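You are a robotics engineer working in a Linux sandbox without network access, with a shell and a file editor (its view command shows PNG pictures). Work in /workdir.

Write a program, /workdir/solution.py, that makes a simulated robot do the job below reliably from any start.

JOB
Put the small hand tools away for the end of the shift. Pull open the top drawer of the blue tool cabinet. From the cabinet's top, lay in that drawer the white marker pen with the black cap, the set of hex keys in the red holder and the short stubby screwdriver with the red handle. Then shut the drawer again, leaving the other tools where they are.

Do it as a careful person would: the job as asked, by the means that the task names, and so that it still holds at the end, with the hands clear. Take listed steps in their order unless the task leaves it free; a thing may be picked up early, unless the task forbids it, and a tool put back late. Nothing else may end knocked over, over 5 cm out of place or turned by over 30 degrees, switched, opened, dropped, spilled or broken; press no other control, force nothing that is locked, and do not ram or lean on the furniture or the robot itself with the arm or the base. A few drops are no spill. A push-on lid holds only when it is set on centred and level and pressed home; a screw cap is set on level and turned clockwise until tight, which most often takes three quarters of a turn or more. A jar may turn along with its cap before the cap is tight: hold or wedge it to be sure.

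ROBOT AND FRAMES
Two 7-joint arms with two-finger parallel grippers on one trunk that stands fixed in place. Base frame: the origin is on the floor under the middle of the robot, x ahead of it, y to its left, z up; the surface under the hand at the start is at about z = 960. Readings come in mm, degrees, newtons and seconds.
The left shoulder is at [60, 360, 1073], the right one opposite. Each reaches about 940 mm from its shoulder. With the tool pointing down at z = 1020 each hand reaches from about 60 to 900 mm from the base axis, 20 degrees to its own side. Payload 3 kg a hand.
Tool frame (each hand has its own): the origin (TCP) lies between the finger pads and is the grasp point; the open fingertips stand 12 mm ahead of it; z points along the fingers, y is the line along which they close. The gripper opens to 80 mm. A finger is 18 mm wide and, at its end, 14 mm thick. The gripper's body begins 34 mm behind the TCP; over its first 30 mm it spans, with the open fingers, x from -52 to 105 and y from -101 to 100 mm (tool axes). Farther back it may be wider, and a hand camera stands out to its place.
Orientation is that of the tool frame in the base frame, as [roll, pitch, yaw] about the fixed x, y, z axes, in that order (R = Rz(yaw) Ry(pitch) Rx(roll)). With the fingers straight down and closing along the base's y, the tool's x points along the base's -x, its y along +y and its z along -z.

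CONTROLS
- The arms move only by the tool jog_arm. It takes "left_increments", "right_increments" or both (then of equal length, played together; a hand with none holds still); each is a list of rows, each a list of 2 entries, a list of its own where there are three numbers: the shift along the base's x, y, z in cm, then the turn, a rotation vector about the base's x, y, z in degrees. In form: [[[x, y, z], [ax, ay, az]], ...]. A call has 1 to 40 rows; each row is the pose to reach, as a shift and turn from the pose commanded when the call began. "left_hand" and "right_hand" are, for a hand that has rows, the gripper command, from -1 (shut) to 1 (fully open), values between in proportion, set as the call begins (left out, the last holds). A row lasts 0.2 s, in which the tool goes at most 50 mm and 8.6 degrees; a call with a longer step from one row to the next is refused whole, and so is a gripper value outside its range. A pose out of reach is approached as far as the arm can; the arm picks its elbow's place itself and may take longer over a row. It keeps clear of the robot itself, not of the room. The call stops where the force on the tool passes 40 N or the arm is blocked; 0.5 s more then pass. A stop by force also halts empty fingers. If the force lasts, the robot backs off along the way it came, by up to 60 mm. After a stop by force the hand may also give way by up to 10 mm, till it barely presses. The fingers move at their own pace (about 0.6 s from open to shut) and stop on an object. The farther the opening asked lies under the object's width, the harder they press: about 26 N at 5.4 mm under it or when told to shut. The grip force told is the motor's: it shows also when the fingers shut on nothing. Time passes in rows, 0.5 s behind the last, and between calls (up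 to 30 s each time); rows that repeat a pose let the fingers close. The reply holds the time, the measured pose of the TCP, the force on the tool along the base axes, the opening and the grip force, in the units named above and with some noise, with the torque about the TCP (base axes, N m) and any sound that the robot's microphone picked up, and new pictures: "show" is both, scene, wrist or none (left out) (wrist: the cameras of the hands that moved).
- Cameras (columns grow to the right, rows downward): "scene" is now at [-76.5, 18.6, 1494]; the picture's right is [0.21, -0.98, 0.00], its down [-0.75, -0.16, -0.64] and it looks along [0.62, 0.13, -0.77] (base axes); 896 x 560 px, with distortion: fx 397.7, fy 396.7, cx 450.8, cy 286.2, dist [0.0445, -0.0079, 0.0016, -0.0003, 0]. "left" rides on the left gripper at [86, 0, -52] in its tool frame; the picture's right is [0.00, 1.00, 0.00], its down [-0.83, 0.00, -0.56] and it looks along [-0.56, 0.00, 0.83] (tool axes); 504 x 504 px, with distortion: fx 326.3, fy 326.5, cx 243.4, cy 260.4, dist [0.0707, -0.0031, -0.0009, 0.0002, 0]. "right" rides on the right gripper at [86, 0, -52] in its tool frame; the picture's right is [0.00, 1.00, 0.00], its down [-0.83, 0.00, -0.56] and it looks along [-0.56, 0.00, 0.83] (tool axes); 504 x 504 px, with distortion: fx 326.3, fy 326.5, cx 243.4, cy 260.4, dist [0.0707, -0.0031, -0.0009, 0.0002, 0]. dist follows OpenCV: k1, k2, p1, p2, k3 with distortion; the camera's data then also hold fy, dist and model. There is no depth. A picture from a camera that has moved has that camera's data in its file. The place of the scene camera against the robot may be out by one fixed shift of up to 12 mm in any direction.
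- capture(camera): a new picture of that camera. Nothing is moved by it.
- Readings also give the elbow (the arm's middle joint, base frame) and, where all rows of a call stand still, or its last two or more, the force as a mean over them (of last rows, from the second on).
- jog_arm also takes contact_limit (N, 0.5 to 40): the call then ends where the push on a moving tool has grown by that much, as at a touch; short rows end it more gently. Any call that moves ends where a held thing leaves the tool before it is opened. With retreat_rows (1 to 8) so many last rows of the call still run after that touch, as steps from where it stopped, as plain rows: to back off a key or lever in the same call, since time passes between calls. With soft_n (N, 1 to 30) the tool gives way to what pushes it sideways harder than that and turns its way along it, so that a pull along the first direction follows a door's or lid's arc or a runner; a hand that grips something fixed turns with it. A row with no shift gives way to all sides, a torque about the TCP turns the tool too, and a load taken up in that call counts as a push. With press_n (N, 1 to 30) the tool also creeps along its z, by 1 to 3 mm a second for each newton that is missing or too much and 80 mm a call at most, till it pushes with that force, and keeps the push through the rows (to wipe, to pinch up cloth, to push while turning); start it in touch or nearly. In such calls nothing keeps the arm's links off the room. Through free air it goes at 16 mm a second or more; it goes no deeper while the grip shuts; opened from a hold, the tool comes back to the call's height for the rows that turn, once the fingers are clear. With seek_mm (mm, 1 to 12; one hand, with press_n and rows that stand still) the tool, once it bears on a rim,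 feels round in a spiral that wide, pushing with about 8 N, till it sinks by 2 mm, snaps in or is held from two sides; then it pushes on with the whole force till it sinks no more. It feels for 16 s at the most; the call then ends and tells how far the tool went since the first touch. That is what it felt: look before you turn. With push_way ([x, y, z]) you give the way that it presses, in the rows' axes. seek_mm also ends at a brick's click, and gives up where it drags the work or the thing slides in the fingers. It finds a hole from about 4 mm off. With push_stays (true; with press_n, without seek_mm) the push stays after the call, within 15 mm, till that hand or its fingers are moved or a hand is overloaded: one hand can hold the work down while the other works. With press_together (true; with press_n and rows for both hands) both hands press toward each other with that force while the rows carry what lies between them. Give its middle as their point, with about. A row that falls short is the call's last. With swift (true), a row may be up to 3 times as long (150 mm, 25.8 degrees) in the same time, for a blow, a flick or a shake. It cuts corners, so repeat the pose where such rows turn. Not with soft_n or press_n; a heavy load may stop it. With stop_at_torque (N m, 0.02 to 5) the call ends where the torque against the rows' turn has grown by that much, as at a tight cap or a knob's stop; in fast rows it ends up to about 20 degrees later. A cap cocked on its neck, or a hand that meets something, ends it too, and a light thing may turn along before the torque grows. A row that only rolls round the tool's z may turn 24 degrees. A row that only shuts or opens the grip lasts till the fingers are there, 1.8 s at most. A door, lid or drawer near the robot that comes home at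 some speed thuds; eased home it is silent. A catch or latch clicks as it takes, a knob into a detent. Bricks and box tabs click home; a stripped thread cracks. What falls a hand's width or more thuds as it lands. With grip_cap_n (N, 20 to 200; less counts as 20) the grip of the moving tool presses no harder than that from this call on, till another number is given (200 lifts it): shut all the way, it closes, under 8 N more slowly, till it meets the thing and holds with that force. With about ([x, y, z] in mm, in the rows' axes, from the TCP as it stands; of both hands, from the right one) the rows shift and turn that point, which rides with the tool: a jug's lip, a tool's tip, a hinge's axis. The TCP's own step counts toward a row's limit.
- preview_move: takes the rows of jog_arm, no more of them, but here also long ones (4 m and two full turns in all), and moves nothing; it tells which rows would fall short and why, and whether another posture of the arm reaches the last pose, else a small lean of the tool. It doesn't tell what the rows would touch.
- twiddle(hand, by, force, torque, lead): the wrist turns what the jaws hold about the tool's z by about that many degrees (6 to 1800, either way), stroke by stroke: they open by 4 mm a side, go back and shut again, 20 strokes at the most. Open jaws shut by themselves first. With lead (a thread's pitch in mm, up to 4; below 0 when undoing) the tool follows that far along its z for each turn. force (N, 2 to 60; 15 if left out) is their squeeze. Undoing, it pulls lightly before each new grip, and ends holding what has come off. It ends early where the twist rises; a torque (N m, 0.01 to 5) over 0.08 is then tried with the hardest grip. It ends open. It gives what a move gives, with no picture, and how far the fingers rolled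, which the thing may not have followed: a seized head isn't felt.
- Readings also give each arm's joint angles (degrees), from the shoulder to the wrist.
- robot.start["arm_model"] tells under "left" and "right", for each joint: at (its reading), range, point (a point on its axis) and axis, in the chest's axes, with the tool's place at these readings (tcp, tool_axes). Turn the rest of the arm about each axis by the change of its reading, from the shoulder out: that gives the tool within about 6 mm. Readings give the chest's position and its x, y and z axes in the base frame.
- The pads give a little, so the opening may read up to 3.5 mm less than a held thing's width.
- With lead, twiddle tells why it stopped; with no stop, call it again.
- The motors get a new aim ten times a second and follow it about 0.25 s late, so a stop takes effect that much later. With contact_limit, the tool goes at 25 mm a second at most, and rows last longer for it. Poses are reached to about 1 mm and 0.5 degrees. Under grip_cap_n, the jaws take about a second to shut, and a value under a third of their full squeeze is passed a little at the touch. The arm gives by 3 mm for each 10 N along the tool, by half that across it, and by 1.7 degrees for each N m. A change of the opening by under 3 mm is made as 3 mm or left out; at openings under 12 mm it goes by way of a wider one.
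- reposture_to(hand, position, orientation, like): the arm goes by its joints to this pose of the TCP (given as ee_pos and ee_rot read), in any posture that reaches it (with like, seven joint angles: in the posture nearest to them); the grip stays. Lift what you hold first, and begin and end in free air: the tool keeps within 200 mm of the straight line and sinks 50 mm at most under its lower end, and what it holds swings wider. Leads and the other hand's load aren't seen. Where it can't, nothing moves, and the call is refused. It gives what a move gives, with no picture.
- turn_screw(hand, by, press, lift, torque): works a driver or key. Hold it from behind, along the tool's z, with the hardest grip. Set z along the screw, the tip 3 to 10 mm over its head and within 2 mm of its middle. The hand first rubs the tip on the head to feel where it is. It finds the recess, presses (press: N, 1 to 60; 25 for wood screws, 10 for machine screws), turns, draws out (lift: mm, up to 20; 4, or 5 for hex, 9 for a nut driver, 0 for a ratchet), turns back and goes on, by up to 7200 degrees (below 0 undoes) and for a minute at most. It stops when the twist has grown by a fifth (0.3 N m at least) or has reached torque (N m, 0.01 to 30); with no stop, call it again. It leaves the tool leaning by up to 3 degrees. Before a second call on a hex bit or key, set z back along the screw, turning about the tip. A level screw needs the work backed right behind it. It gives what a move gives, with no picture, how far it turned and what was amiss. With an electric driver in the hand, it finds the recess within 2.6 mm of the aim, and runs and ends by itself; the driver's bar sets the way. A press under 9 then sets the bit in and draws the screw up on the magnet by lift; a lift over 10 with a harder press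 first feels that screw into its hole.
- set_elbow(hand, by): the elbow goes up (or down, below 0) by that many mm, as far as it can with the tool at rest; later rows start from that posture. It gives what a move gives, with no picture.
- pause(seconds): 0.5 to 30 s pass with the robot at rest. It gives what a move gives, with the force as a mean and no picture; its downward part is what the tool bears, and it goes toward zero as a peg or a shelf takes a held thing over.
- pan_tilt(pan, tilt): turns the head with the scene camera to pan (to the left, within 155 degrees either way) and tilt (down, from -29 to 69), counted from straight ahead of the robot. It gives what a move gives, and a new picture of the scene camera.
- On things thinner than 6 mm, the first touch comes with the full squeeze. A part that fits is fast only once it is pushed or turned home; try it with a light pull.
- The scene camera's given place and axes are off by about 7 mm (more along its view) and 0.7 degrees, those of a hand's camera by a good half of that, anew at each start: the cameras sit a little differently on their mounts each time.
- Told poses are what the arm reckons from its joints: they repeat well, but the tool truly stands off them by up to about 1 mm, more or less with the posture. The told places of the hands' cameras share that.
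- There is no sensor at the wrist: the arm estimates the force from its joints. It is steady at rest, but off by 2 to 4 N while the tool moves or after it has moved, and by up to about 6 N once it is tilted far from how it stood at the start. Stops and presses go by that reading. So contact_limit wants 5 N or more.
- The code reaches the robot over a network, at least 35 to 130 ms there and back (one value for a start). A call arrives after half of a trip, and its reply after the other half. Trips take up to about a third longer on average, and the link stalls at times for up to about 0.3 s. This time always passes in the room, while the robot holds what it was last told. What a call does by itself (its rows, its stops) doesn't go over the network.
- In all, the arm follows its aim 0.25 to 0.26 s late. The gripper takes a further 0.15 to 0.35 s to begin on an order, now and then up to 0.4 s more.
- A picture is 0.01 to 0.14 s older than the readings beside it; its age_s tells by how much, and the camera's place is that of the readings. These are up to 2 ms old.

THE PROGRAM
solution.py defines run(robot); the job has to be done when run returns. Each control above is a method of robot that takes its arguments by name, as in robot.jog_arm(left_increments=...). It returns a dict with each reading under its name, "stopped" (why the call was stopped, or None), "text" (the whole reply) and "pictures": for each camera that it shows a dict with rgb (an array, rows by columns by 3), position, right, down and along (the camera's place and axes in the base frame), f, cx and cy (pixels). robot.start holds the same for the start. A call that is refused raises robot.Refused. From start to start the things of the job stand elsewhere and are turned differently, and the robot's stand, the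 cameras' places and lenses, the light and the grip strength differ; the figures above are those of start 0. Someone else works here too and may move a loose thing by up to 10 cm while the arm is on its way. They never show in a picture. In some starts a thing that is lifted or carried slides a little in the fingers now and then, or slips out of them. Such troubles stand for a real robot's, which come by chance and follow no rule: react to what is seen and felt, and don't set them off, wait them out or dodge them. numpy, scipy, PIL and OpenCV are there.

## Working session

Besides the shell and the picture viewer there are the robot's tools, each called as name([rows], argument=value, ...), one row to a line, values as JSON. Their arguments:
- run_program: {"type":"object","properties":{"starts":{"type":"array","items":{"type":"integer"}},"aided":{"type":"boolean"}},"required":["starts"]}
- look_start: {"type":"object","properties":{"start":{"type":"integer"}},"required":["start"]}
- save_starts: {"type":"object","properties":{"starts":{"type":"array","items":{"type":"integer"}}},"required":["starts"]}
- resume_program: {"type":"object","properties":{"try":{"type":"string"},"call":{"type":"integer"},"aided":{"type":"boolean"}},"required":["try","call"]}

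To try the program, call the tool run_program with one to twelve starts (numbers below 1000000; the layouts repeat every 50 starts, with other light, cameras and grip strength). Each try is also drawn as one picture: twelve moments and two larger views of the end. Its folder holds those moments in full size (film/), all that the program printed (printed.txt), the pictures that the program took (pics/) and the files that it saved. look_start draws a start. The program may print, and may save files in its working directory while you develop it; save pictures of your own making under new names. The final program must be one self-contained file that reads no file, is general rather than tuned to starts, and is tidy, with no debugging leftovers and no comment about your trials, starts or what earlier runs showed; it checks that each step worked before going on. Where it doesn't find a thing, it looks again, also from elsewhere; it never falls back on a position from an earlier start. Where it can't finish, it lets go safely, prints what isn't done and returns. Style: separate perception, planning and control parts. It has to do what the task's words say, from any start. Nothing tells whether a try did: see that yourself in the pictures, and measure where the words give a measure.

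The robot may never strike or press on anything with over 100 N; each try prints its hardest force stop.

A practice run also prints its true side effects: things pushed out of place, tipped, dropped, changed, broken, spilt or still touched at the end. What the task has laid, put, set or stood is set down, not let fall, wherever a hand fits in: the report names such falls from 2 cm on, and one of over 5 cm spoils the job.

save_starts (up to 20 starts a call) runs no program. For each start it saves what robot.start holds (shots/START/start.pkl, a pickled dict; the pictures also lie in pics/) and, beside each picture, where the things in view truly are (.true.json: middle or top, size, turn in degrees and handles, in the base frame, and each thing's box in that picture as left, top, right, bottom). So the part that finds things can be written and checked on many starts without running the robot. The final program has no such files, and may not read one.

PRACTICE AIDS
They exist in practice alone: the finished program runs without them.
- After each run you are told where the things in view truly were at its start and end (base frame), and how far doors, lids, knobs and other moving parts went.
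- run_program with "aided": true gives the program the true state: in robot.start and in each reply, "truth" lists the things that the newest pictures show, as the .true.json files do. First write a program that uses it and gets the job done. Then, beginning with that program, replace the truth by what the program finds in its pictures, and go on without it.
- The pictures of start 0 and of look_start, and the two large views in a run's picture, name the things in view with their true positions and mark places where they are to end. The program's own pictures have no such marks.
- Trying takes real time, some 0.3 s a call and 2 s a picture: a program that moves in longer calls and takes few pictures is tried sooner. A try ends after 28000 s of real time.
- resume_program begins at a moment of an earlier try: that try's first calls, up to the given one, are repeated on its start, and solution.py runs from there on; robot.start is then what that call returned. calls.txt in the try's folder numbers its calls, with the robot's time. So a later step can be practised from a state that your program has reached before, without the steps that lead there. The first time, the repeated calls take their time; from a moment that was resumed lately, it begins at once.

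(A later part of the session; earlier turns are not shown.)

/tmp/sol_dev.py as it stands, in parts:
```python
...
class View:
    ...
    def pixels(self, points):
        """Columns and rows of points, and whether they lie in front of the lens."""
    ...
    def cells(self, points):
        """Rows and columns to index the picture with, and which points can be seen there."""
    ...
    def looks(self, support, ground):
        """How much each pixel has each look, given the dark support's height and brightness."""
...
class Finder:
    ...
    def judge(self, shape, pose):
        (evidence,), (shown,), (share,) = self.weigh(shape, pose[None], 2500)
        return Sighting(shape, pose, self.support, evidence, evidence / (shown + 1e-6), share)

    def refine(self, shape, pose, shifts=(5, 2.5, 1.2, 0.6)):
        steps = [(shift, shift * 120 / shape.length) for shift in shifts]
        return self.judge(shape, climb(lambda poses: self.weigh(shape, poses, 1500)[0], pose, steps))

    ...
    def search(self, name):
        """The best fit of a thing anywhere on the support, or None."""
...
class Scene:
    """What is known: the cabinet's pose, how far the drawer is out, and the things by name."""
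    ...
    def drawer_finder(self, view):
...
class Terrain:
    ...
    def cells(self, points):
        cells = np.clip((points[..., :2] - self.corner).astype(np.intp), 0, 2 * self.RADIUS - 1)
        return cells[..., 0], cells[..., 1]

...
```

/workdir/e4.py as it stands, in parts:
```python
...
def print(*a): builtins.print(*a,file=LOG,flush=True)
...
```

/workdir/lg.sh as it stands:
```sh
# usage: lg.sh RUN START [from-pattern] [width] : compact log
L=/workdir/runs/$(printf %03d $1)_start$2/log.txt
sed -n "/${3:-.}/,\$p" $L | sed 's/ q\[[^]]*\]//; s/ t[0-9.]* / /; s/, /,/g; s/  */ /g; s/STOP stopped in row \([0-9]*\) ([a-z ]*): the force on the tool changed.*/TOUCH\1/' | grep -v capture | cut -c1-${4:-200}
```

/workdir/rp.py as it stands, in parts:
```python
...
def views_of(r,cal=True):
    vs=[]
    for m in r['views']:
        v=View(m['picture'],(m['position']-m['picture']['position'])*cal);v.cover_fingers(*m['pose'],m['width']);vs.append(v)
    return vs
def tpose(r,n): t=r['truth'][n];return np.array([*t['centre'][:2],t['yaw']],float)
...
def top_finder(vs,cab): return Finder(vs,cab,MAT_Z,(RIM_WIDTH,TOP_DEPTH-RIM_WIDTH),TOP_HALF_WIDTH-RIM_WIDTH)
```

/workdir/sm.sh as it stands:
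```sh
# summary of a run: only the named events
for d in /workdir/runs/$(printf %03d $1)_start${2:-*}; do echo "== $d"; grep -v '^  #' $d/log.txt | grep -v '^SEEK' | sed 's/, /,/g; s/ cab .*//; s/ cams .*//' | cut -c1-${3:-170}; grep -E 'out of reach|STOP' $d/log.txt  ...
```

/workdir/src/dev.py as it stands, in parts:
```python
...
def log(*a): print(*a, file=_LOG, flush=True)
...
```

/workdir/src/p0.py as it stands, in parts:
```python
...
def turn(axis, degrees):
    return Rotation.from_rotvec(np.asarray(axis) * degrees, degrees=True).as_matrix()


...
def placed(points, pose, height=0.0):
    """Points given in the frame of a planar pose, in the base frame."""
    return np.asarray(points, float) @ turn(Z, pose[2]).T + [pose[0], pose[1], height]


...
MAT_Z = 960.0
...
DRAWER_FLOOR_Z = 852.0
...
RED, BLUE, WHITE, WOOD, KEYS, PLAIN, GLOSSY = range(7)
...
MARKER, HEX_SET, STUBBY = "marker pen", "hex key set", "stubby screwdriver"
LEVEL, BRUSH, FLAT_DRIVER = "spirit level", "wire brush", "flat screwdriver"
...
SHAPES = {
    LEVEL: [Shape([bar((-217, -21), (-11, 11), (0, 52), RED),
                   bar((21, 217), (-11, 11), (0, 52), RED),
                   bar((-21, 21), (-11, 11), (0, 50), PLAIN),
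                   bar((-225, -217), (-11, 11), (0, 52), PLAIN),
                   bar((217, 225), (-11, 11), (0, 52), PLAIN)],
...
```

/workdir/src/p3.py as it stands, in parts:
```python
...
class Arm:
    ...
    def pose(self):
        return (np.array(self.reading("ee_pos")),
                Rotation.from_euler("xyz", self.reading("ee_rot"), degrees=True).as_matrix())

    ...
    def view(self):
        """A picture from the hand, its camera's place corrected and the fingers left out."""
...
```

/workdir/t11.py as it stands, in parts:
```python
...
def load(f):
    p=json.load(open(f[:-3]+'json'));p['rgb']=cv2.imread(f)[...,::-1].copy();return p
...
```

```bash
cd /workdir; sh sm.sh 19 '*' 130
```

```text
== /workdir/runs/019_start12
SEE0 survey top spir e[1,1,-180] m0.92 s1.0 | wire e[1,5,-1] m0.52 s0.7 | hex  e[0,-1,0] m0.91 s1.0 | stub e[2,1,3] m0.75 s1.0 | f
LOCATE_CABINET [391.3,99.7,-0.0] true [391.0,100.0]
OPEN_DRAWER
SEE1 update drawer 199  0.0s
PUT_AWAY marker pen
PLAN right c1.6 p14 r0 k0 gap14 at[420.0,-97.1,984.9] push[35,1,0]
SEE2 update top mark e[-2,-1,0] m0.72 s1.0 0.4s
PLAN right c1.6 p14 r0 k0 gap14 at[419.2,-96.0,984.9] push[35,1,0]
BOT3 mark known m0.72 here m0.57 s1.00 refined m0.73 d[-3.2,2.3,5.0]
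PLAN right c1.1 p14 r0 k0 gap14 at[454.1,-95.2,975.9] pushNone
SEE4 update top mark e[0,-1,1] m0.66 s1.0 0.4s
PLAN right c1.1 p14 r0 k0 gap14 at[452.2,-95.2,975.9] pushNone
BOT5 mark known m0.66 here m0.56 s1.00 refined m0.67 d[-4.3,1.2,1.6]
LAY_DOWN marker pen
SEE6 update drawer 198 mark e[-1,2,1] m0.74 s1.0 0.0s
PUT_AWAY hex key set
PLAN right c1.7 p14 r0 k0 gap14 at[769.9,-143.6,979.4] pushNone
SEE7 update top hex  e[3,-2,0] m0.93 s1.0 0.2s
PLAN right c1.7 p14 r0 k-0 gap14 at[773.0,-144.1,979.4] pushNone
BOT8 hex  known m0.93 here m0.85 s0.85 refined m0.85 d[0.0,0.0,0.0]
LAY_DOWN hex key set
SEE9 update drawer 197 hex  e[-2,2,0] m0.81 s1.0 | mark e[-1,2,-1] m0.72 s1.0 0.0s
PUT_AWAY stubby screwdriver
PLAN left c2.2 p21 r0 k0 gap14 at[695.5,92.6,979.3] pushNone
SEE10 update top spir e[1,1,-180] m0.92 s0.2 | stub e[11,42,178] m0.43 s1.0 0.2s
PLAN left c2.6 p35 r0 k0 gap14 at[691.1,80.9,979.5] pushNone
BOT11 stub known m0.43 here m0.49 s0.71 refined m0.55 d[-5.5,1.1,9.6]
LAY_DOWN stubby screwdriver
SEE12 update drawer 195 hex  e[-1,4,1] m0.80 s1.0 | stub:- | mark e[-1,4,0] m0.68 s1.0 0.1s
SEE13 survey top spir e[1,1,-180] m0.92 s1.0 | wire e[0,6,-1] m0.50 s0.6 | stub:- | flat e[1,2,0] m0.75 s1.0 1.4s
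SEE14 update drawer 198 hex  e[-1,2,0] m0.81 s1.0 | stub:- | mark e[-1,3,0] m0.73 s1.0 0.0s
SEE15 survey top spir e[2,6,-180] m0.84 s0.7 | wire e[39,-119,-157] m0.53 s0.2 | stub:- | flat e[0,1,-1] m0.66 s1.0 1.2s
SEE16 survey top spir e[2,-1,-180] m0.92 s1.0 | wire e[0,9,-179] m0.51 s1.0 | stub:- | flat e[0,1,1] m0.72 s0.9 1.6s
Not done: the stubby screwdriver was not found.
== /workdir/runs/019_start17
SEE0 survey top spir e[-1,0,-180] m0.92 s1.0 | wire e[-2,2,-1] m0.56 s0.7 | hex  e[-2,-3,0] m0.79 s1.0 | stub e[-1,-1,-5] m0.74 s1
LOCATE_CABINET [440.0,-2.5,0.2] true [441.0,0.0]
OPEN_DRAWER
SEE1 update drawer 248  0.0s
PUT_AWAY marker pen
PLAN right c1.6 p14 r0 k0 gap14 at[546.2,-318.2,984.9] push[4,35,0]
SEE2 update top mark e[37,-7,179] m0.77 s1.0 0.1s
PLAN NONE
Not done: no hand can get at the marker pen.
== /workdir/runs/019_start2
SEE0 survey top spir e[-3,10,-180] m0.90 s1.0 | wire e[2,9,-180] m0.43 s1.0 | hex  e[-5,1,0] m0.90 s1.0 | stub e[-1,2,-1] m0.82 s1
LOCATE_CABINET [438.5,50.0,0.4] true [441.0,50.0]
OPEN_DRAWER
SEE1 update drawer 240  0.0s
PUT_AWAY marker pen
PLAN right c1.5 p14 r0 k0 gap14 at[707.6,-145.4,975.9] pushNone
SEE2 update top mark e[-10,39,180] m0.75 s1.0 0.6s
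PLAN right c1.5 p14 r0 k0 gap14 at[708.5,-144.4,975.9] pushNone
BOT3 mark known m0.75 here m0.47 s1.00 refined m0.65 d[-5.2,0.2,3.2]
LAY_DOWN marker pen
SEE4 update drawer 244 mark e[-12,1,1] m0.54 s1.0 0.0s
PUT_AWAY hex key set
PLAN right c2.7 p-14 r0 k0 gap14 at[839.9,-226.4,979.4] pushNone
SEE5 update top hex  e[-3,-3,0] m0.87 s1.0 | stub e[-1,2,-1] m0.82 s0.2 0.4s
PLAN right c2.8 p-14 r0 k0 gap14 at[841.4,-230.2,979.4] pushNone
BOT6 hex  known m0.87 here m0.45 s0.88 refined m0.39 d[-5.3,-1.9,-2.9]
LAY_DOWN hex key set
SEE7 update drawer 242 hex  e[0,3,0] m0.79 s1.0 | mark e[-1,0,1] m0.79 s1.0 0.0s
PUT_AWAY stubby screwdriver
PLAN right c4.6 p-28 r0 k0 gap14 at[822.7,28.6,979.5] pushNone
SEE8 update top stub e[2,1,0] m0.64 s1.0 | flat:- 0.6s
PLAN right c5.2 p-28 r0 k0 gap14 at[822.3,22.6,979.5] pushNone
BOT9 stub known m0.64 here m0.23 s1.00 refined m0.30 d[-2.6,-4.9,0.9]
LAY_DOWN stubby screwdriver
SEE10 update drawer 245 hex  e[0,3,0] m0.79 s1.0 | stub e[1,4,1] m0.61 s1.0 | flat:- | mark e[1,0,1] m0.81 s1.0 0.0s
SHUT_DRAWER
== /workdir/runs/019_start20
SEE0 survey top spir e[-3,0,180] m0.92 s1.0 | wire e[0,8,179] m0.37 s1.0 | hex  e[-1,1,0] m0.90 s1.0 | stub e[-1,-2,-2] m0.77 s1.0
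LOCATE_CABINET [488.7,1.8,-0.2] true [491.0,0.0]
OPEN_DRAWER
SEE1 update drawer 246  0.0s
PUT_AWAY marker pen
PLAN right c2.2 p14 r0 k0 gap7 at[628.8,-293.5,975.9] pushNone
SEE2 update top mark e[0,2,0] m0.70 s1.0 0.4s
PLAN right c1.6 p14 r0 k0 gap14 at[693.0,-281.1,975.9] pushNone
SEE3 update top hex  e[-1,1,0] m0.90 s0.4 | mark e[-7,3,0] m0.60 s1.0 0.5s
PLAN right c1.6 p14 r0 k0 gap14 at[705.2,-277.7,975.9] pushNone
BOT4 mark known m0.60 here m0.49 s0.71 refined m0.55 d[9.0,-0.1,-1.7]
LAY_DOWN marker pen
SEE5 update drawer 247 mark e[-1,-1,0] m0.85 s1.0 0.0s
PUT_AWAY hex key set
PLAN right c1.7 p14 r0 k0 gap14 at[767.1,-183.0,979.4] pushNone
SEE6 update top hex  e[2,0,0] m0.92 s1.0 0.3s
PLAN right c1.7 p14 r0 k0 gap14 at[770.0,-183.7,979.4] pushNone
BOT7 hex  known m0.92 here m0.79 s0.87 refined m0.83 d[1.8,-0.4,-0.7]
LAY_DOWN hex key set
SEE8 survey top spir e[-2,2,180] m0.92 s1.0 | wire e[-5,3,-1] m0.45 s0.7 | hex  e[92,115,-168] m0.55 s0.4 | stub e[-1,-2,-4] m0.69
PLAN left c2.6 p14 r0 k0 gap14 at[468.6,14.4,979.4] pushNone
SEE9 update top hex :- 0.3s
SEE10 survey top spir e[-1,0,180] m0.92 s1.0 | wire e[-5,3,-1] m0.45 s0.7 | hex  e[92,115,-169] m0.57 s0.3 | stub e[-1,-3,-3] m0.6
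PLAN left c2.6 p14 r0 k0 gap14 at[469.0,15.2,979.4] pushNone
SEE11 update top hex :- 0.2s
SEE12 survey top spir e[-2,2,180] m0.92 s1.0 | wire e[-6,4,-1] m0.45 s0.7 | hex  e[228,409,-75] m0.48 s0.8 | stub e[-2,-2,-4] m0.6
PLAN left c6.0 p14 r0 k0 gap19 at[621.5,338.0,985.4] pushNone
SEE13 update top spir e[-2,2,180] m0.92 s0.2 | hex :- 0.2s
SEE14 survey top spir e[-2,1,180] m0.92 s1.0 | wire e[-5,2,-2] m0.47 s0.7 | hex  e[91,115,-169] m0.54 s0.4 | stub e[-2,0,1] m0.66 
PLAN left c2.6 p14 r0 k0 gap14 at[468.5,15.1,979.4] pushNone
SEE15 update top hex :- 0.2s
SEE16 survey top spir e[-2,2,180] m0.91 s1.0 | wire e[-5,6,-1] m0.46 s0.8 | hex  e[92,115,-169] m0.52 s0.4 | stub e[-2,-1,0] m0.65
PLAN left c2.6 p14 r0 k0 gap14 at[469.1,15.3,979.4] pushNone
SEE17 update top hex :- 0.2s
SEE18 survey top spir e[-2,1,180] m0.92 s1.0 | wire e[-5,1,-1] m0.46 s0.7 | hex  e[90,110,-174] m0.60 s0.3 | stub e[-2,-2,-4] m0.6
PLAN left c2.6 p14 r0 k0 gap14 at[467.0,11.5,979.4] pushNone
SEE19 update top hex :- 0.2s
  #64 t153.3 r n12 [388.0, -83.3, 1053.8] [180, -14, -180] F[0, 0, 0] w0.0 q[27, -13, 9, 134, 11, 70, 32]  STOP stopped in row 11 (right hand): the held thing left the tool; the commanded pose is now the measured one 
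Not done: the hex key set could not be sighted from above.
== /workdir/runs/019_start31
SEE0 survey top spir e[-2,4,180] m0.90 s1.0 | wire e[2,7,178] m0.40 s0.9 | hex  e[1,-2,0] m0.85 s1.0 | stub e[0,-2,-2] m0.70 s1.0 
LOCATE_CABINET [439.2,0.8,-0.3] true [441.0,0.0]
OPEN_DRAWER
SEE1 update drawer 247  0.0s
PUT_AWAY marker pen
PLAN right c1.6 p14 r0 k0 gap14 at[471.2,-170.8,984.9] push[20,-3,0]
SEE2 update top mark e[0,-1,0] m0.67 s1.0 0.1s
PLAN right c1.6 p14 r0 k0 gap14 at[469.8,-172.4,984.9] push[35,-5,0]
BOT3 mark known m0.67 here m0.67 s0.88 refined m0.72 d[-2.7,-0.8,-1.2]
PLAN right c1.1 p14 r0 k0 gap14 at[504.3,-177.7,975.9] pushNone
SEE4 update top mark e[3,-3,3] m0.60 s1.0 0.4s
PLAN right c1.1 p14 r0 k0 gap14 at[502.1,-180.4,975.9] pushNone
BOT5 mark known m0.60 here m0.35 s0.71 refined m0.74 d[-4.2,1.3,-4.0]
LAY_DOWN marker pen
SEE6 update drawer 248 mark e[-1,-1,1] m0.81 s1.0 0.0s
PUT_AWAY hex key set
PLAN right c1.4 p14 r0 k0 gap14 at[703.7,-169.9,979.4] pushNone
SEE7 update top hex  e[-4,-1,0] m0.98 s1.0 0.2s
PLAN right c1.4 p14 r0 k0 gap14 at[699.4,-168.9,979.4] pushNone
BOT8 hex  known m0.98 here m0.86 s0.87 refined m0.88 d[-1.9,-0.1,-0.7]
LAY_DOWN hex key set
SEE9 update drawer 248 hex  e[0,-2,0] m0.81 s1.0 | mark e[-1,-1,1] m0.79 s1.0 0.0s
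PUT_AWAY stubby screwdriver
PLAN right c3.2 p-7 r-6 k0 gap10 at[835.3,-305.4,978.3] pushNone
SEE10 update top stub e[0,0,3] m0.73 s1.0 0.4s
PLAN right c1.8 p14 r0 k0 gap14 at[779.6,-305.0,978.9] pushNone
SEE11 update top stub e[-1,-2,3] m0.75 s1.0 0.3s
PLAN right c1.9 p7 r0 k0 gap14 at[778.4,-306.0,978.3] pushNone
BOT12 stub known m0.75 here m0.81 s0.92 refined m0.87 d[6.3,0.4,-9.5]
LAY_DOWN stubby screwdriver
SEE13 update drawer 248 hex  e[-1,-2,-1] m0.83 s1.0 | stub e[-2,1,-2] m0.50 s1.0 | mark e[-2,-2,1] m0.82 s1.0 0.0s
SHUT_DRAWER
== /workdir/runs/019_start7
SEE0 survey top spir e[-7,6,-180] m0.91 s1.0 | wire e[-7,9,179] m0.47 s1.0 | hex  e[-3,1,0] m0.86 s1.0 | stub e[0,0,-1] m0.66 s1.0
LOCATE_CABINET [488.5,53.5,0.1] true [491.0,50.0]
OPEN_DRAWER
SEE1 update drawer 244  0.0s
PUT_AWAY marker pen
PLAN NONE
Not done: no hand can get at the marker pen.
```

```bash
cd /workdir; cat rp.py; cat t12.py | head -40
```

```text
import sys,pickle,time,glob
exec(open('/workdir/src/p0.py').read()+open('/workdir/src/p1.py').read())
np.set_printoptions(suppress=True,precision=1,linewidth=200)
def recs(run): return pickle.load(open(glob.glob(f'/workdir/runs/{int(run):03d}_*/rec.pkl')[0],'rb'))
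def views_of(r,cal=True):
    vs=[]
    for m in r['views']:
        v=View(m['picture'],(m['position']-m['picture']['position'])*cal);v.cover_fingers(*m['pose'],m['width']);vs.append(v)
    return vs
def tpose(r,n): t=r['truth'][n];return np.array([*t['centre'][:2],t['yaw']],float)
def tcab(r): t=r['truth']['top tool cabinet drawer'];return np.array([t['centre'][0]-130+t.get('now',0),t['centre'][1],0.])
COL={RED:(0,0,255),BLUE:(255,0,0),WHITE:(255,255,255),WOOD:(0,160,255),KEYS:(0,255,255),PLAIN:(0,200,0)}
def overlay(v,things,k=1,box=None,gain=1.4):
    im=(255*(v.rgb[...,::-1]/255)**(1/gain)).astype(np.uint8);x0,y0,x1,y1=box or (0,0,*im.shape[1::-1])
    im=cv2.resize(im[y0:y1,x0:x1],None,fx=k,fy=k,interpolation=cv2.INTER_CUBIC)
    for t in things:
        sight=turn(Z,-t.pose[2])@(v.position-placed([t.shape.anchor],t.pose,t.support)[0]);S=t.shape.samples
        for look in set(S[:,6]):
            q=S[(S[:,6]==look)&(S[:,3:6]@sight>0)]
            if not len(q):continue
            u,w,a=v.pixels(placed(q[:,:3],t.pose,t.support));m=np.zeros(im.shape[:2],np.uint8)
            rad=max(1,int(k*1.1*326/np.linalg.norm(sight)))
            for x,y in zip((u[a]-x0+.5)*k,(w[a]-y0+.5)*k):cv2.circle(m,(int(x),int(y)),rad,1,-1)
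            m=cv2.erode(m,cv2.getStructuringElement(cv2.MORPH_ELLIPSE,(2*rad+1,2*rad+1)))
            cv2.drawContours(im,cv2.findContours(m,cv2.RETR_EXTERNAL,cv2.CHAIN_APPROX_NONE)[0],-1,COL[int(look)],1)
    return im
def top_finder(vs,cab): return Finder(vs,cab,MAT_Z,(RIM_WIDTH,TOP_DEPTH-RIM_WIDTH),TOP_HALF_WIDTH-RIM_WIDTH)
exec(open('t11.py').read().split("for f in fs:")[0])
def cmp(v,cab,T,tag):
    F=Scene(cab).top_finder(v);o=[tag]
    for n,mid in((STUBBY,-21),(HEX_SET,0),(MARKER,-20)):
        tp=np.array([*T[n]['centre'][:2],T[n]['yaw']],float);S=SHAPES[n][0]
        a=F.refine(S,tp)
        if a.seen<.8:continue
        b=F.refine(S,np.array([*placed([[2*mid,0,0]],tp)[0,:2],tp[2]+180]))
        o.append(f"{n[:4]} {a.match:.2f}/{int(a.evidence)} flip {b.match:.2f}/{int(b.evidence)} e{((a.pose-tp)@turn(Z,tp[2]))}")
    print(*o)
c=T['top tool cabinet drawer']['centre']
for f in fs:
    p=load(f);v=View(p);R=v.axes.T@camR;cmp(View(p,R@off),np.array([c[0]-130,c[1],0.]),T,f[-13:-10])
r=recs(13)[0]
for v in views_of(r):cmp(v,r['cabinet'],r['truth'],'sv')
r=recs(13)[1];v=views_of(r)[0];print(Scene(r['cabinet'],r['opening']).drawer_finder(v).search(MARKER))
```

```bash
cd /workdir; cat >> rp.py <<'EOF'
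def rec(run,s): return pickle.load(open(f'/workdir/runs/{run:03d}_start{s}/rec.pkl','rb'))
TN={MARKER:MARKER,HEX_SET:HEX_SET,STUBBY:STUBBY}
def crop(v,name,pose,support,half=75,size=320,lines=False,gain=1.5,shape=None):
    S=shape or SHAPES[name][0]
    c=placed([[0,0,10]],pose,support);u,w,_=v.pixels(c);d=np.linalg.norm(c[0]-v.position);h=int(half*326/d)
    rgb=np.asarray(v.meta_rgb if hasattr(v,'meta_rgb') else v.rgb,np.float32)
    im=(255*(rgb[...,::-1]/255)**(1/gain)).astype(np.uint8)
    k=size/(2*h);M=np.array([[k,0,size/2-k*u[0]],[0,k,size/2-k*w[0]]])
    im=cv2.warpAffine(im,M,(size,size),flags=cv2.INTER_CUBIC)
    if lines:
        pu,pw,_=v.pixels(placed(S.solid,pose,support));m=np.zeros((size,size),np.uint8)
        for x,y in zip(pu*k+M[0,2],pw*k+M[1,2]):cv2.circle(m,(int(x),int(y)),2,1,-1)
        cv2.drawContours(im,cv2.findContours(m,cv2.RETR_EXTERNAL,cv2.CHAIN_APPROX_NONE)[0],-1,(0,255,0),1)
    return im
def sheet(ims,cols,path='v/a.png'):
    while len(ims)%cols: ims.append(np.zeros_like(ims[0]))
    cv2.imwrite(path,np.vstack([np.hstack(ims[i:i+cols]) for i in range(0,len(ims),cols)]))
def label(im,t): cv2.putText(im,t,(3,14),cv2.FONT_HERSHEY_SIMPLEX,.45,(0,255,255),1);return im
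def support_of(r,n): return DRAWER_FLOOR_Z if r['truth'][n]['centre'][2]<930 else MAT_Z
EOF
cat > u1.py <<'EOF'
exec(open('rp.py').read())
ims=[]
for run,s,i,n in [(19,12,10,STUBBY),(19,12,11,STUBBY),(17,1,9,STUBBY),(19,2,8,STUBBY),(19,2,9,STUBBY),(19,31,11,STUBBY),(19,31,12,STUBBY),(19,31,13,STUBBY),(19,17,2,MARKER),(19,2,2,MARKER),(19,2,3,MARKER),(19,2,4,MARKER),(19,20,3,MARKER),(19,31,4,MARKER),(19,12,2,MARKER),(19,12,6,MARKER)]:
    r=rec(run,s)[i];v=views_of(r)[0]
    ims.append(label(crop(v,n,tpose(r,n),support_of(r,n),lines=True,half=70 if n==STUBBY else 90),f'{s}/{i}'))
sheet(ims,4)
EOF
python u1.py
```

```text
(no output)
```

View /workdir/v/a.png

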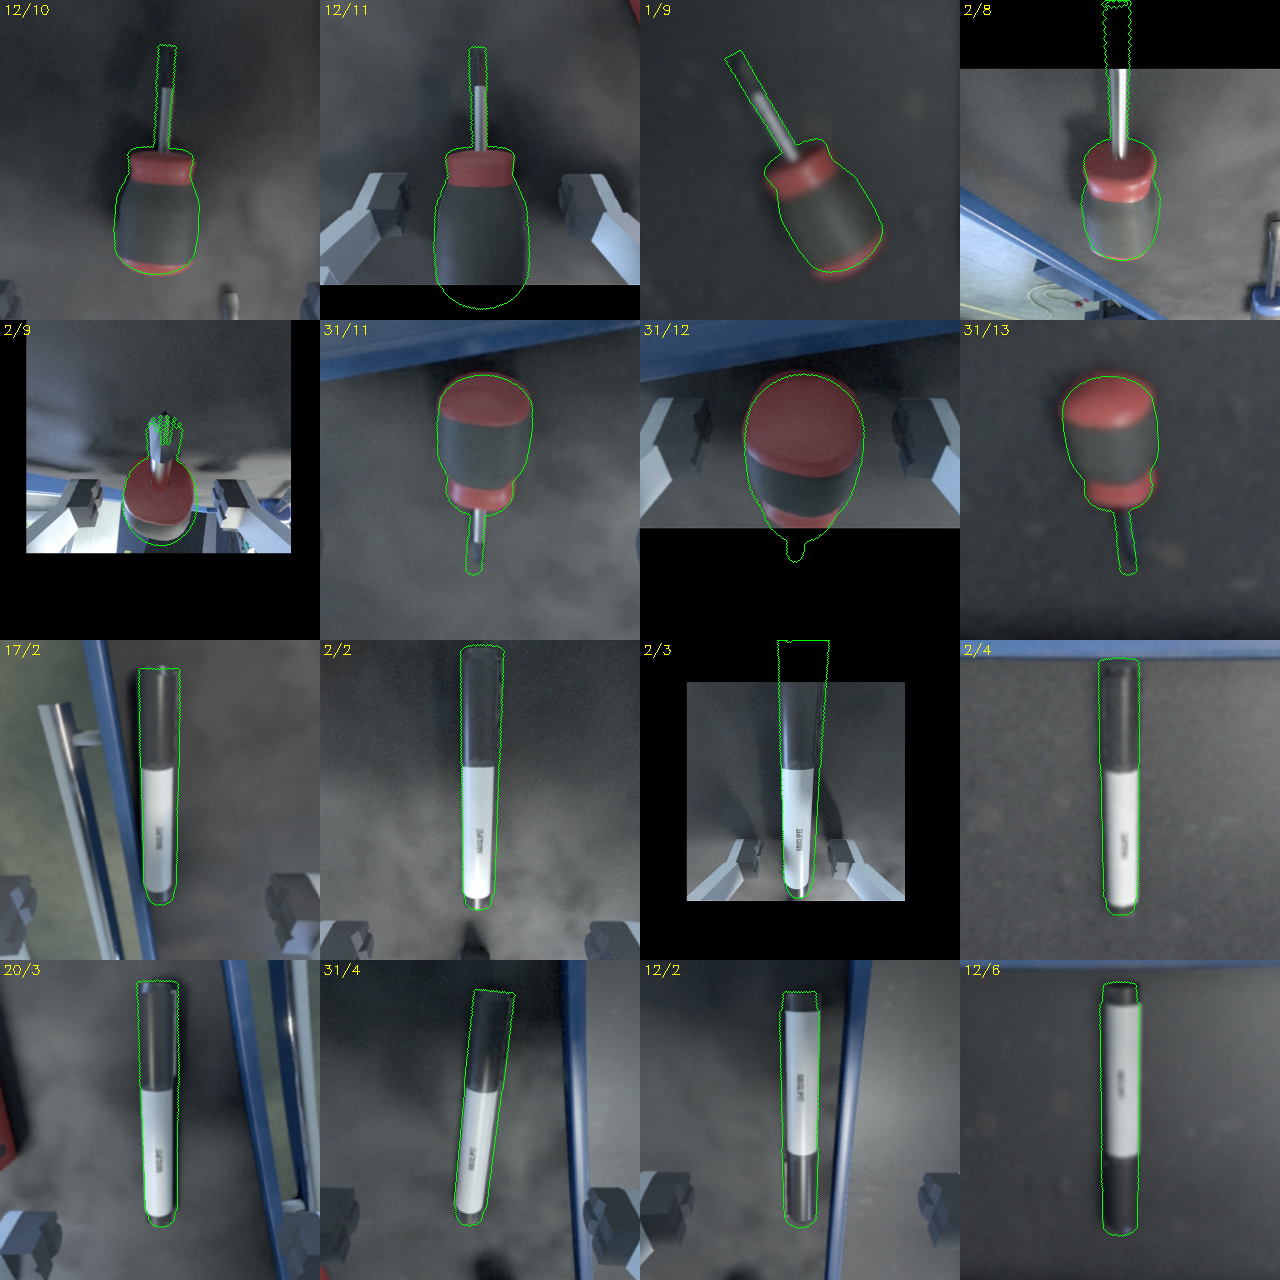

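```bash
cd /workdir; sh lg.sh 19 12 'BOT11' | head -16; sh lg.sh 19 20 'BOT7' | head -12; cat > u2.py <<'EOF'
exec(open('rp.py').read())
for run,s,i,n in [(19,12,10,STUBBY),(19,12,11,STUBBY),(17,1,9,STUBBY),(19,2,8,STUBBY),(19,2,9,STUBBY),(19,31,11,STUBBY),(19,31,12,STUBBY),(19,31,13,STUBBY)]:
    r=rec(run,s)[i];v=views_of(r)[0];sc=Scene(r['cabinet'],r['opening'])
    F=sc.top_finder(v) if r['support']==MAT_Z else sc.drawer_finder(v)
    S=SHAPES[n][0];tp=tpose(r,n)
    t=F.judge(S,tp);a=F.refine(S,tp);b=F.refine(S,np.array([*placed([[-42,0,0]],tp)[0,:2],tp[2]+180]));k=F.refine(S,r['before'][n][1],(1.2,.6));f=F.search(n)
    print(s,i,*[f"{l} {x.match:.2f}/{x.evidence:.0f} {x.pose-tp}" for l,x in (('true',t),('ref',a),('flip',b),('known',k),('search',f)) if x])
EOF
python u2.py
```

```text
BOT11 stub known m0.43 here m0.49 s0.71 refined m0.55 d[-5.5,1.1,9.6]
 #80 l n4 [690.8,81.4,979.8] [-180,-35,-107] F[0,-2,1] w33.9 
 #81 l n4 [690.8,81.4,979.8] [-180,-35,-107] F[0,-2,1] w33.9 
 #82 l n7 [690.4,81.0,987.4] [-180,-35,-107] F[-1,-1,-4] w33.9 
 #83 l n6 [690.7,81.4,1053.2] [-180,-35,-107] F[1,-2,-1] w33.9 
LAY_DOWN stubby screwdriver
 #84 l n18 [399.1,-52.1,1053.9] [-180,-29,-180] F[0,-1,0] w33.9 
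 #85 l n9 [261.0,-52.1,1054.2] [-180,-29,180] F[1,-1,-1] w33.9 
 #86 l n14 [261.2,-52.2,932.3] [-180,-29,180] F[0,-2,5] w33.6 
 #87 l n13 [261.5,-52.3,884.7] [-180,-29,-180] F[1,0,5] w33.3 cl8 
 #88 l n12 [261.7,-52.1,878.5] [-180,-29,-180] F[-1,-1,2] w33.1 cl6 TOUCH6
 #89 l n9 [261.9,-52.3,878.4] [-180,-28,-180] F[0,0,3] w33.1 cl12 TOUCH5
 #90 l n4 [260.9,-52.6,878.2] [-180,-28,-180] F[0,0,1] w51.3 
 #91 l n7 [261.1,-52.5,918.3] [-180,-28,-180] F[0,0,0] w51.3 
 #92 l n7 [260.9,-52.1,1047.4] [-180,-29,180] F[0,2,1] w51.3 
 #93 l n8 [234.9,100.2,1170.1] [-180,0,-180] F[2,-1,-1] w80.0 
BOT7 hex known m0.92 here m0.79 s0.87 refined m0.83 d[1.8,-0.4,-0.7]
 #54 r n4 [769.9,-183.7,979.5] [180,-14,-14] F[-1,0,1] w35.9 
 #55 r n4 [769.9,-183.7,979.5] [180,-14,-14] F[0,0,0] w35.9 
 #56 r n7 [770.4,-184.0,987.0] [180,-14,-14] F[0,0,-2] w35.9 
 #57 r n6 [770.5,-183.7,1051.3] [180,-14,-14] F[0,1,-2] w35.9 
LAY_DOWN hex key set
 #58 r n8 [770.1,-183.6,1160.1] [180,-14,-14] F[0,0,-2] w35.9 
 #59 r n0 [770.3,-184.0,1159.7] [180,-14,-14] F[0,-1,-2] w35.9 
 #60 r n22 [590.5,-102.5,1072.6] [176,-8,-148] F[1,0,0] w35.9 
 #61 r n7 [548.4,-83.5,1051.0] [-180,-14,-180] F[0,0,-1] w35.9 
 #62 r n8 [547.5,-83.3,1160.0] [-180,-14,180] F[0,0,-2] w35.9 
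 #63 r n0 [548.0,-83.4,1159.7] [180,-14,180] F[0,0,-2] w35.9 
12 10 true 0.41/1183 [0. 0. 0.] ref 0.45/1305 [0.2 0.6 0. ] flip 0.42/1348 [ 10.   42.  181.5] known 0.44/1263 [ -0.5   1.1 361.7] search 0.43/1374 [ 10.8  41.8 178.5]
12 11 true 0.36/2014 [0. 0. 0.] ref 0.77/4331 [-0.3  2.  -1.4] flip 0.54/2464 [ 11.5  40.4 179.2] known 0.54/2449 [ 11.   40.5 180. ] search 0.76/4246 [ -0.2   1.8 358.2]
1 9 true 0.38/167 [0. 0. 0.] ref 0.63/275 [ 3.3  0.2 -3.1] flip 0.55/294 [ 41.4  15.7 175.1] known 0.10/46 [  1.3   3.  -14.1] search 0.56/297 [ 41.1  14.6 173.7]
2 8 true 0.49/3427 [0. 0. 0.] ref 0.64/4401 [ 0.6  1.2 -2.4] flip 0.21/1253 [ 18.5  37.  182.3] known 0.64/4335 [  2.    1.3 359.5] search 0.65/4478 [  1.5   1.2 360.4]
2 9 true 0.25/2639 [0. 0. 0.] ref 0.25/2681 [ 0.4 -1.2 -8.8] flip 0.26/1988 [-11.6  36.9 226.4] known 0.26/2748 [  0.3   0.8 359.5]
31 11 true 0.76/2521 [0. 0. 0.] ref 0.74/2454 [-0.3 -1.2  0. ] flip -0.23/-673 [ -8.9 -37.9 181.7] known 0.75/2492 [-1.3 -1.6  2.7] search 0.80/2651 [-0.3 -1.1 -0.1]
31 12 true 0.86/4894 [0. 0. 0.] ref 0.86/5052 [ 5.3 -1.6 -7. ] flip 0.22/1587 [ -9.  -35.9 183.2] known 0.85/5025 [ 3.7 -1.1 -5. ] search 0.85/5064 [ 6.8 -2.2 -9.3]
31 13 true 0.48/245 [0. 0. 0.] ref 0.54/273 [-1.2  1.8  0.8] flip -0.24/-102 [-42.6   2.1 178.5] known 0.50/261 [-1.5  0.8 -1.9] search 0.51/263 [-1.3  1.  -1.5]
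```

```bash
cd /workdir; grep -E '^  #|PLAN|LAY' runs/019_start20/log.txt | grep -v capture | sed 's/ t[0-9.]* / /; s/, /,/g; s/ F\[[^]]*\]//; s/STOP.*/STOP/; s/\.[0-9]//g' | cut -c1-110 | sed -n '20,68p' | grep -v 'n4 '; grep -c ' n0 ' runs/019*/log.txt
```

```text
  #22 r n5 [629,-293,1045] [-180,-14,-18] w80 q[51,0,-43,126,-8,42,-148]   
PLAN right c1 p14 r0 k0 gap14 at[693,-281,975] pushNone
  #24 r n5 [692,-280,1045] [-180,-14,-15] w80 q[49,14,-44,112,7,44,-161]   
PLAN right c1 p14 r0 k0 gap14 at[705,-277,975] pushNone
  #26 r n5 [705,-278,1046] [-180,-14,-15] w80 q[48,17,-42,110,9,45,-163]   
  #28 r n18 [705,-277,975] [-180,-14,-15] w46 q[44,22,-38,113,13,37,-166] cl8  
  #32 r n7 [705,-278,983] [-180,-14,-15] w15 q[46,22,-40,113,14,38,-166]   
  #33 r n6 [704,-277,1048] [-180,-14,-15] w15 q[47,16,-42,110,8,45,-163]   
LAY_DOWN marker pen
  #34 r n22 [554,-51,1056] [176,-8,-148] w15 q[78,17,-53,104,17,74,-12]   
  #35 r n7 [518,2,1048] [-180,-14,-180] w15 q[83,22,-54,101,25,80,21]   
  #36 r n10 [355,1,1048] [180,-14,180] w15 q[100,-11,-52,129,2,67,50]   
  #37 r n14 [355,2,927] [180,-14,180] w15 q[99,6,-51,135,19,52,34]   
  #38 r n13 [355,1,879] [180,-14,180] w15 q[98,15,-49,136,30,48,26] cl8  
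  #39 r n12 [356,2,869] [180,-14,180] w15 q[97,17,-48,135,32,48,24] cl6 STOP
  #41 r n7 [355,2,909] [180,-14,180] w34 q[99,9,-51,136,23,50,31]   
  #42 r n7 [355,2,1046] [180,-14,180] w34 q[101,-11,-52,129,2,67,49]   
  #43 r n7 [288,1,1169] [180,0,180] w79 q[96,-29,-31,128,-15,77,71]   
PLAN right c1 p14 r0 k0 gap14 at[767,-183,979] pushNone
  #45 r n22 [689,-153,1065] [-175,-10,-41] w79 q[139,-42,-102,98,-53,70,-91]   
  #46 r n6 [766,-183,1045] [180,-14,-14] w79 q[147,-52,-107,84,-61,73,-122]   
PLAN right c1 p14 r0 k0 gap14 at[770,-183,979] pushNone
  #48 r n8 [765,-183,1160] [180,-14,-14] w79 q[150,-48,-103,72,-57,85,-128]   
  #49 r n0 [766,-183,1160] [180,-14,-14] w79 q[-30,64,97,70,-79,97,-124]   
  #50 r n6 [770,-183,1046] [180,-14,-14] w79 q[-36,70,92,82,-83,88,-118]   
  #52 r n17 [769,-183,979] [180,-14,-14] w60 q[-37,75,88,86,-88,84,-116] cl8  
  #56 r n7 [770,-184,987] [180,-14,-14] w35 q[-37,74,89,86,-87,84,-116]   
  #57 r n6 [770,-183,1051] [180,-14,-14] w35 q[-35,71,92,82,-84,89,-118]   
LAY_DOWN hex key set
  #58 r n8 [770,-183,1160] [180,-14,-14] w35 q[-30,63,96,69,-78,96,-124]   
  #59 r n0 [770,-184,1159] [180,-14,-14] w35 q[-30,61,94,70,-76,95,-125]   
  #60 r n22 [590,-102,1072] [176,-8,-148] w35 q[-40,51,90,98,-45,90,24]   
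  #61 r n7 [548,-83,1051] [-180,-14,-180] w35 q[-41,47,87,104,-36,86,56]   
  #62 r n8 [547,-83,1160] [-180,-14,180] w35 q[-40,41,92,92,-30,98,54]   
  #63 r n0 [548,-83,1159] [180,-14,180] w35 q[24,8,4,93,6,91,27]   
  #64 r n12 [388,-83,1053] [180,-14,-180] w0 q[27,-13,9,134,11,70,32]  STOP
  #65 l n16 [719,264,1239] [-180,0,90] w80 q[9,24,-1,60,1,96,-82]   
  #67 r n17 [718,-262,1239] [-180,0,-90] w79 q[11,24,-4,61,2,95,-82]   
PLAN left c2 p14 r0 k0 gap14 at[468,14,979] pushNone
  #69 r n15 [419,-560,1242] [-180,0,180] w79 q[-6,-28,-18,120,-8,87,-21]   
  #70 l n18 [468,14,1046] [-180,-14,-176] w80 q[30,5,8,114,9,71,38]   
  #72 l n18 [719,266,1240] [-180,0,90] w80 q[8,24,0,60,0,96,-82]   
runs/019_start12/log.txt:3
runs/019_start17/log.txt:2
runs/019_start2/log.txt:3
runs/019_start20/log.txt:5
runs/019_start31/log.txt:2
runs/019_start7/log.txt:2
```

```bash
cd /workdir; cat > ds.py <<'EOF'
exec(open('rp.py').read())
def dataset(runs,names=(MARKER,STUBBY)):
    for run in runs:
        for d in sorted(glob.glob(f'runs/{run:03d}_start*/rec.pkl')):
            s=int(d.split('start')[1].split('/')[0])
            for i,r in enumerate(pickle.load(open(d,'rb'))):
                for j,v in enumerate(views_of(r)):
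                    sc=Scene(r['cabinet'],r['opening']);F=None
                    for n in names:
                        if n not in r['truth'] or support_of(r,n)!=r['support']: continue
                        if r['kind']=='bottom' and r['name']!=n: continue
                        z=r['truth'][n]['centre'][2]-r['support']
                        if z>19: continue
                        if F is None: F=sc.top_finder(v) if r['support']==MAT_Z else sc.drawer_finder(v)
                        yield f"{run}/{s}/{i}.{j}",('drawer' if r['support']!=MAT_Z else r['kind']),n,F,tpose(r,n)
EOF
cat > u3.py <<'EOF'
exec(open('ds.py').read())
out=[]
def strip(F,thing,xs,half):
    v=F.view;S=thing.shape
    ax=turn(Z,thing.pose[2])[:,0]
    zs=S.hold.height-(np.maximum(xs+27,0)*np.tan(np.radians(5)) if S.colour==RED else 0*xs)
    line=placed(np.c_[xs,0*xs,zs],thing.pose,thing.support)
    ac=np.cross(ax,v.position-line.mean(0));ac/=np.linalg.norm(ac)
    P=line[:,None]+np.arange(-half,half+.01,.5)[:,None]*ac
    u,w,_=v.pixels(P.astype(np.float32));_,_,seen=v.cells(P)
    return cv2.remap(v.rgb,u.astype(np.float32),w.astype(np.float32),cv2.INTER_LINEAR),seen
for tag,kind,n,F,tp in dataset(eval(sys.argv[1])):
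    S=SHAPES[n][0];a=F.refine(S,tp,(2.5,1.2,.6))
    if a.seen<.5 or a.match<.15: continue
    mid=-20 if n==MARKER else -21
    fp=np.array([*placed([[2*mid,0,0]],a.pose)[0,:2],a.pose[2]+180])
    b=F.refine(S,fp,(2.5,1.2,.6)) if n==STUBBY else replace(a,pose=fp)
    xs=np.arange(20,86,1.) if n==MARKER else np.arange(5,50,1.)
    out.append(dict(tag=tag,kind=kind,n=n,a=(a.match,a.evidence),b=(b.match,b.evidence),A=strip(F,a,xs,18),B=strip(F,b,xs,18),d=np.linalg.norm(F.view.position-placed([[0,0,0]],tp,F.support))))
pickle.dump(out,open('/tmp/strips.pkl','wb'));print(len(out))
ims=[]
for o in out:
    if o['n']==MARKER:
        im=np.hstack([o['A'][0]*o['A'][1][...,None],o['B'][0]*o['B'][1][...,None]])[::-1,:,::-1]
        im=cv2.resize((255*(im/255)**(1/1.5)).astype(np.uint8),(158,132));ims.append(label(im,o['tag'][3:]+o['kind'][0]))
sheet(ims[:72],8)
EOF
python u3.py "[15,17,19]"
```

```text
110
```

View /workdir/v/a.png

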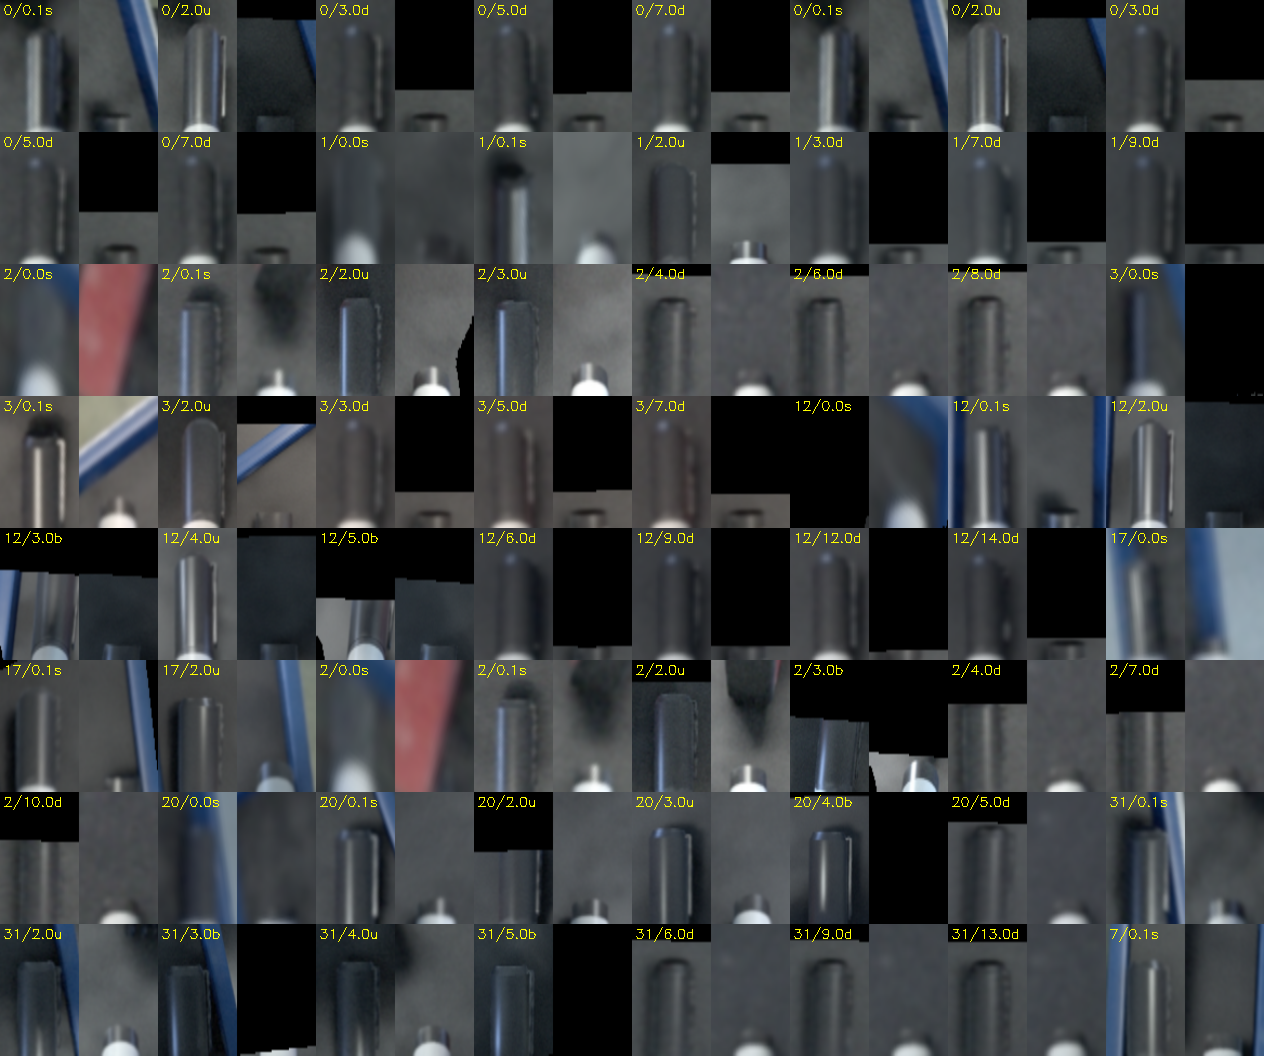

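```bash
cd /workdir; cat > u4.py <<'EOF'
exec(open('rp.py').read())
out=pickle.load(open('/tmp/strips.pkl','rb'))
def streak(A,n,sig=2.5):
    rgb,seen=A
    rows=slice(14,42) if n==MARKER else slice(5,22)
    half=13 if n==MARKER else 5
    rgb,seen=rgb[rows],seen[rows]
    g=np.log(rgb.mean(2)+8)
    hp=g-cv2.GaussianBlur(g,(0,0),sigmaX=sig,sigmaY=.01)
    col=(rgb.max(2)-rgb.min(2))/(rgb.max(2)+10)>.4
    col=cv2.morphologyEx(col.astype(np.uint8),cv2.MORPH_OPEN,np.ones((1,7),np.uint8))
    col=cv2.dilate(col,np.ones((3,13),np.uint8))>0
    hp[col]=0
    c=slice(36-2*half,37+2*half)
    ok=seen[:,c].all(1)
    if ok.sum()<6: return None
    return np.abs(np.median(hp[ok][:,c],axis=0)).mean()
for n in (MARKER,STUBBY):
  for kind in ('survey','update','bottom','drawer'):
    print(n,kind,end=': ')
    for o in out:
        if o['n']==n and o['kind']==kind:
            a,b=streak(o['A'],n),streak(o['B'],n)
            f=lambda x:'-' if x is None else '%.0f'%(1000*x)
            print(f"{f(a)}/{f(b)}"+(f"({o['a'][0]:.1f},{o['b'][0]:.1f})" if n==STUBBY else '')+('*' if o['d']>420 else ''),end=' ')
    print()
EOF
python u4.py
```

```text
marker pen survey: 66/2 63/2 14/1* 41/1* 7/1* 47/4 30/-* 114/0 -/2* 58/2 28/1* 65/2 8/0* 49/5 11/3* 104/1 73/2* 66/5 
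marker pen update: 97/5 107/6 34/2 76/4 56/2 45/1 99/3 123/3 72/1 54/9 52/2 97/2 26/3 37/3 
marker pen bottom: 23/3 49/4 43/- 143/- 19/- 60/- 
marker pen drawer: 37/5 27/- 24/4 34/4 35/2 31/3 20/- 13/- 25/- 29/2 32/3 34/2 23/- 34/- 26/- 18/- 27/- 33/- 18/- 40/3 46/3 41/3 27/1 29/2 27/2 31/2 
stubby screwdriver survey: 0/0(0.6,-0.1)* 104/2(0.7,0.4) 0/0(0.6,-0.1)* 114/2(0.7,0.4) 52/2(0.5,-0.2)* 53/0(0.6,-0.8)* 48/4(0.7,-0.1)* 90/4(0.8,0.4)* 1/0(0.7,-0.1)* 130/1(0.7,-0.1) 0/1(0.7,-0.2)* 92/2(0.7,0.3)* 64/3(0.7,0.3)* 53/4(0.7,-0.1)* 95/-(0.8,0.4)* 52/-(0.8,0.7)* 51/1(0.7,0.5)* 54/2(0.7,0.5)* 55/2(0.7,0.5)* 57/1(0.7,0.4)* 57/1(0.6,0.4)* 52/2(0.7,0.5)* 28/0(0.8,0.4)* 124/0(0.7,0.0) 54/5(0.6,0.3)* 105/3(0.7,0.3) 
stubby screwdriver update: 222/0(0.6,0.2) 200/0(0.5,0.2) 60/0(0.2,-1.1) 153/0(0.5,-0.1) 214/4(0.6,0.2) 280/1(0.6,0.4) 146/1(0.5,0.4) 212/6(0.6,0.2) 73/2(0.7,0.0) 126/0(0.7,-0.3) 
stubby screwdriver bottom: 248/-(0.8,0.5) 0/-(0.3,0.2) 16/0(0.9,0.2) 
stubby screwdriver drawer: 97/2(0.6,0.5) 107/2(0.6,0.5) 96/1(0.6,0.6) 107/2(0.6,0.5) 77/3(0.7,0.5) 85/1(0.6,0.5) 34/4(0.5,-0.2)* 
```

```bash
cd /workdir; cat > u5.py <<'EOF'
exec(open('rp.py').read())
ims=[]
for run,s,i,j,n in [(19,20,0,0,BRUSH),(19,31,0,0,BRUSH),(19,2,0,1,BRUSH),(17,1,5,0,FLAT_DRIVER),(19,2,8,0,FLAT_DRIVER),(19,2,0,0,FLAT_DRIVER)]:
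    r=rec(run,s)[i];v=views_of(r)[j]
    ims.append(label(crop(v,n,tpose(r,n),MAT_Z,lines=True,half=170,size=420),f'{s}/{i}'))
for run,s,i,j,n,l in [(19,20,0,0,BRUSH,WOOD),(19,31,0,0,BRUSH,WOOD),(19,2,0,0,FLAT_DRIVER,BLUE)]:
    r=rec(run,s)[i];v=views_of(r)[j];F=Scene(r['cabinet']).top_finder(v);v.rgb=np.repeat(F.looks[l][...,None],3,2)*255
    ims.append(label(crop(v,n,tpose(r,n),MAT_Z,lines=True,half=170,size=420,gain=1),f'{s}/{i}'))
sheet(ims,3)
EOF
python u5.py
```

```text
(no output)
```

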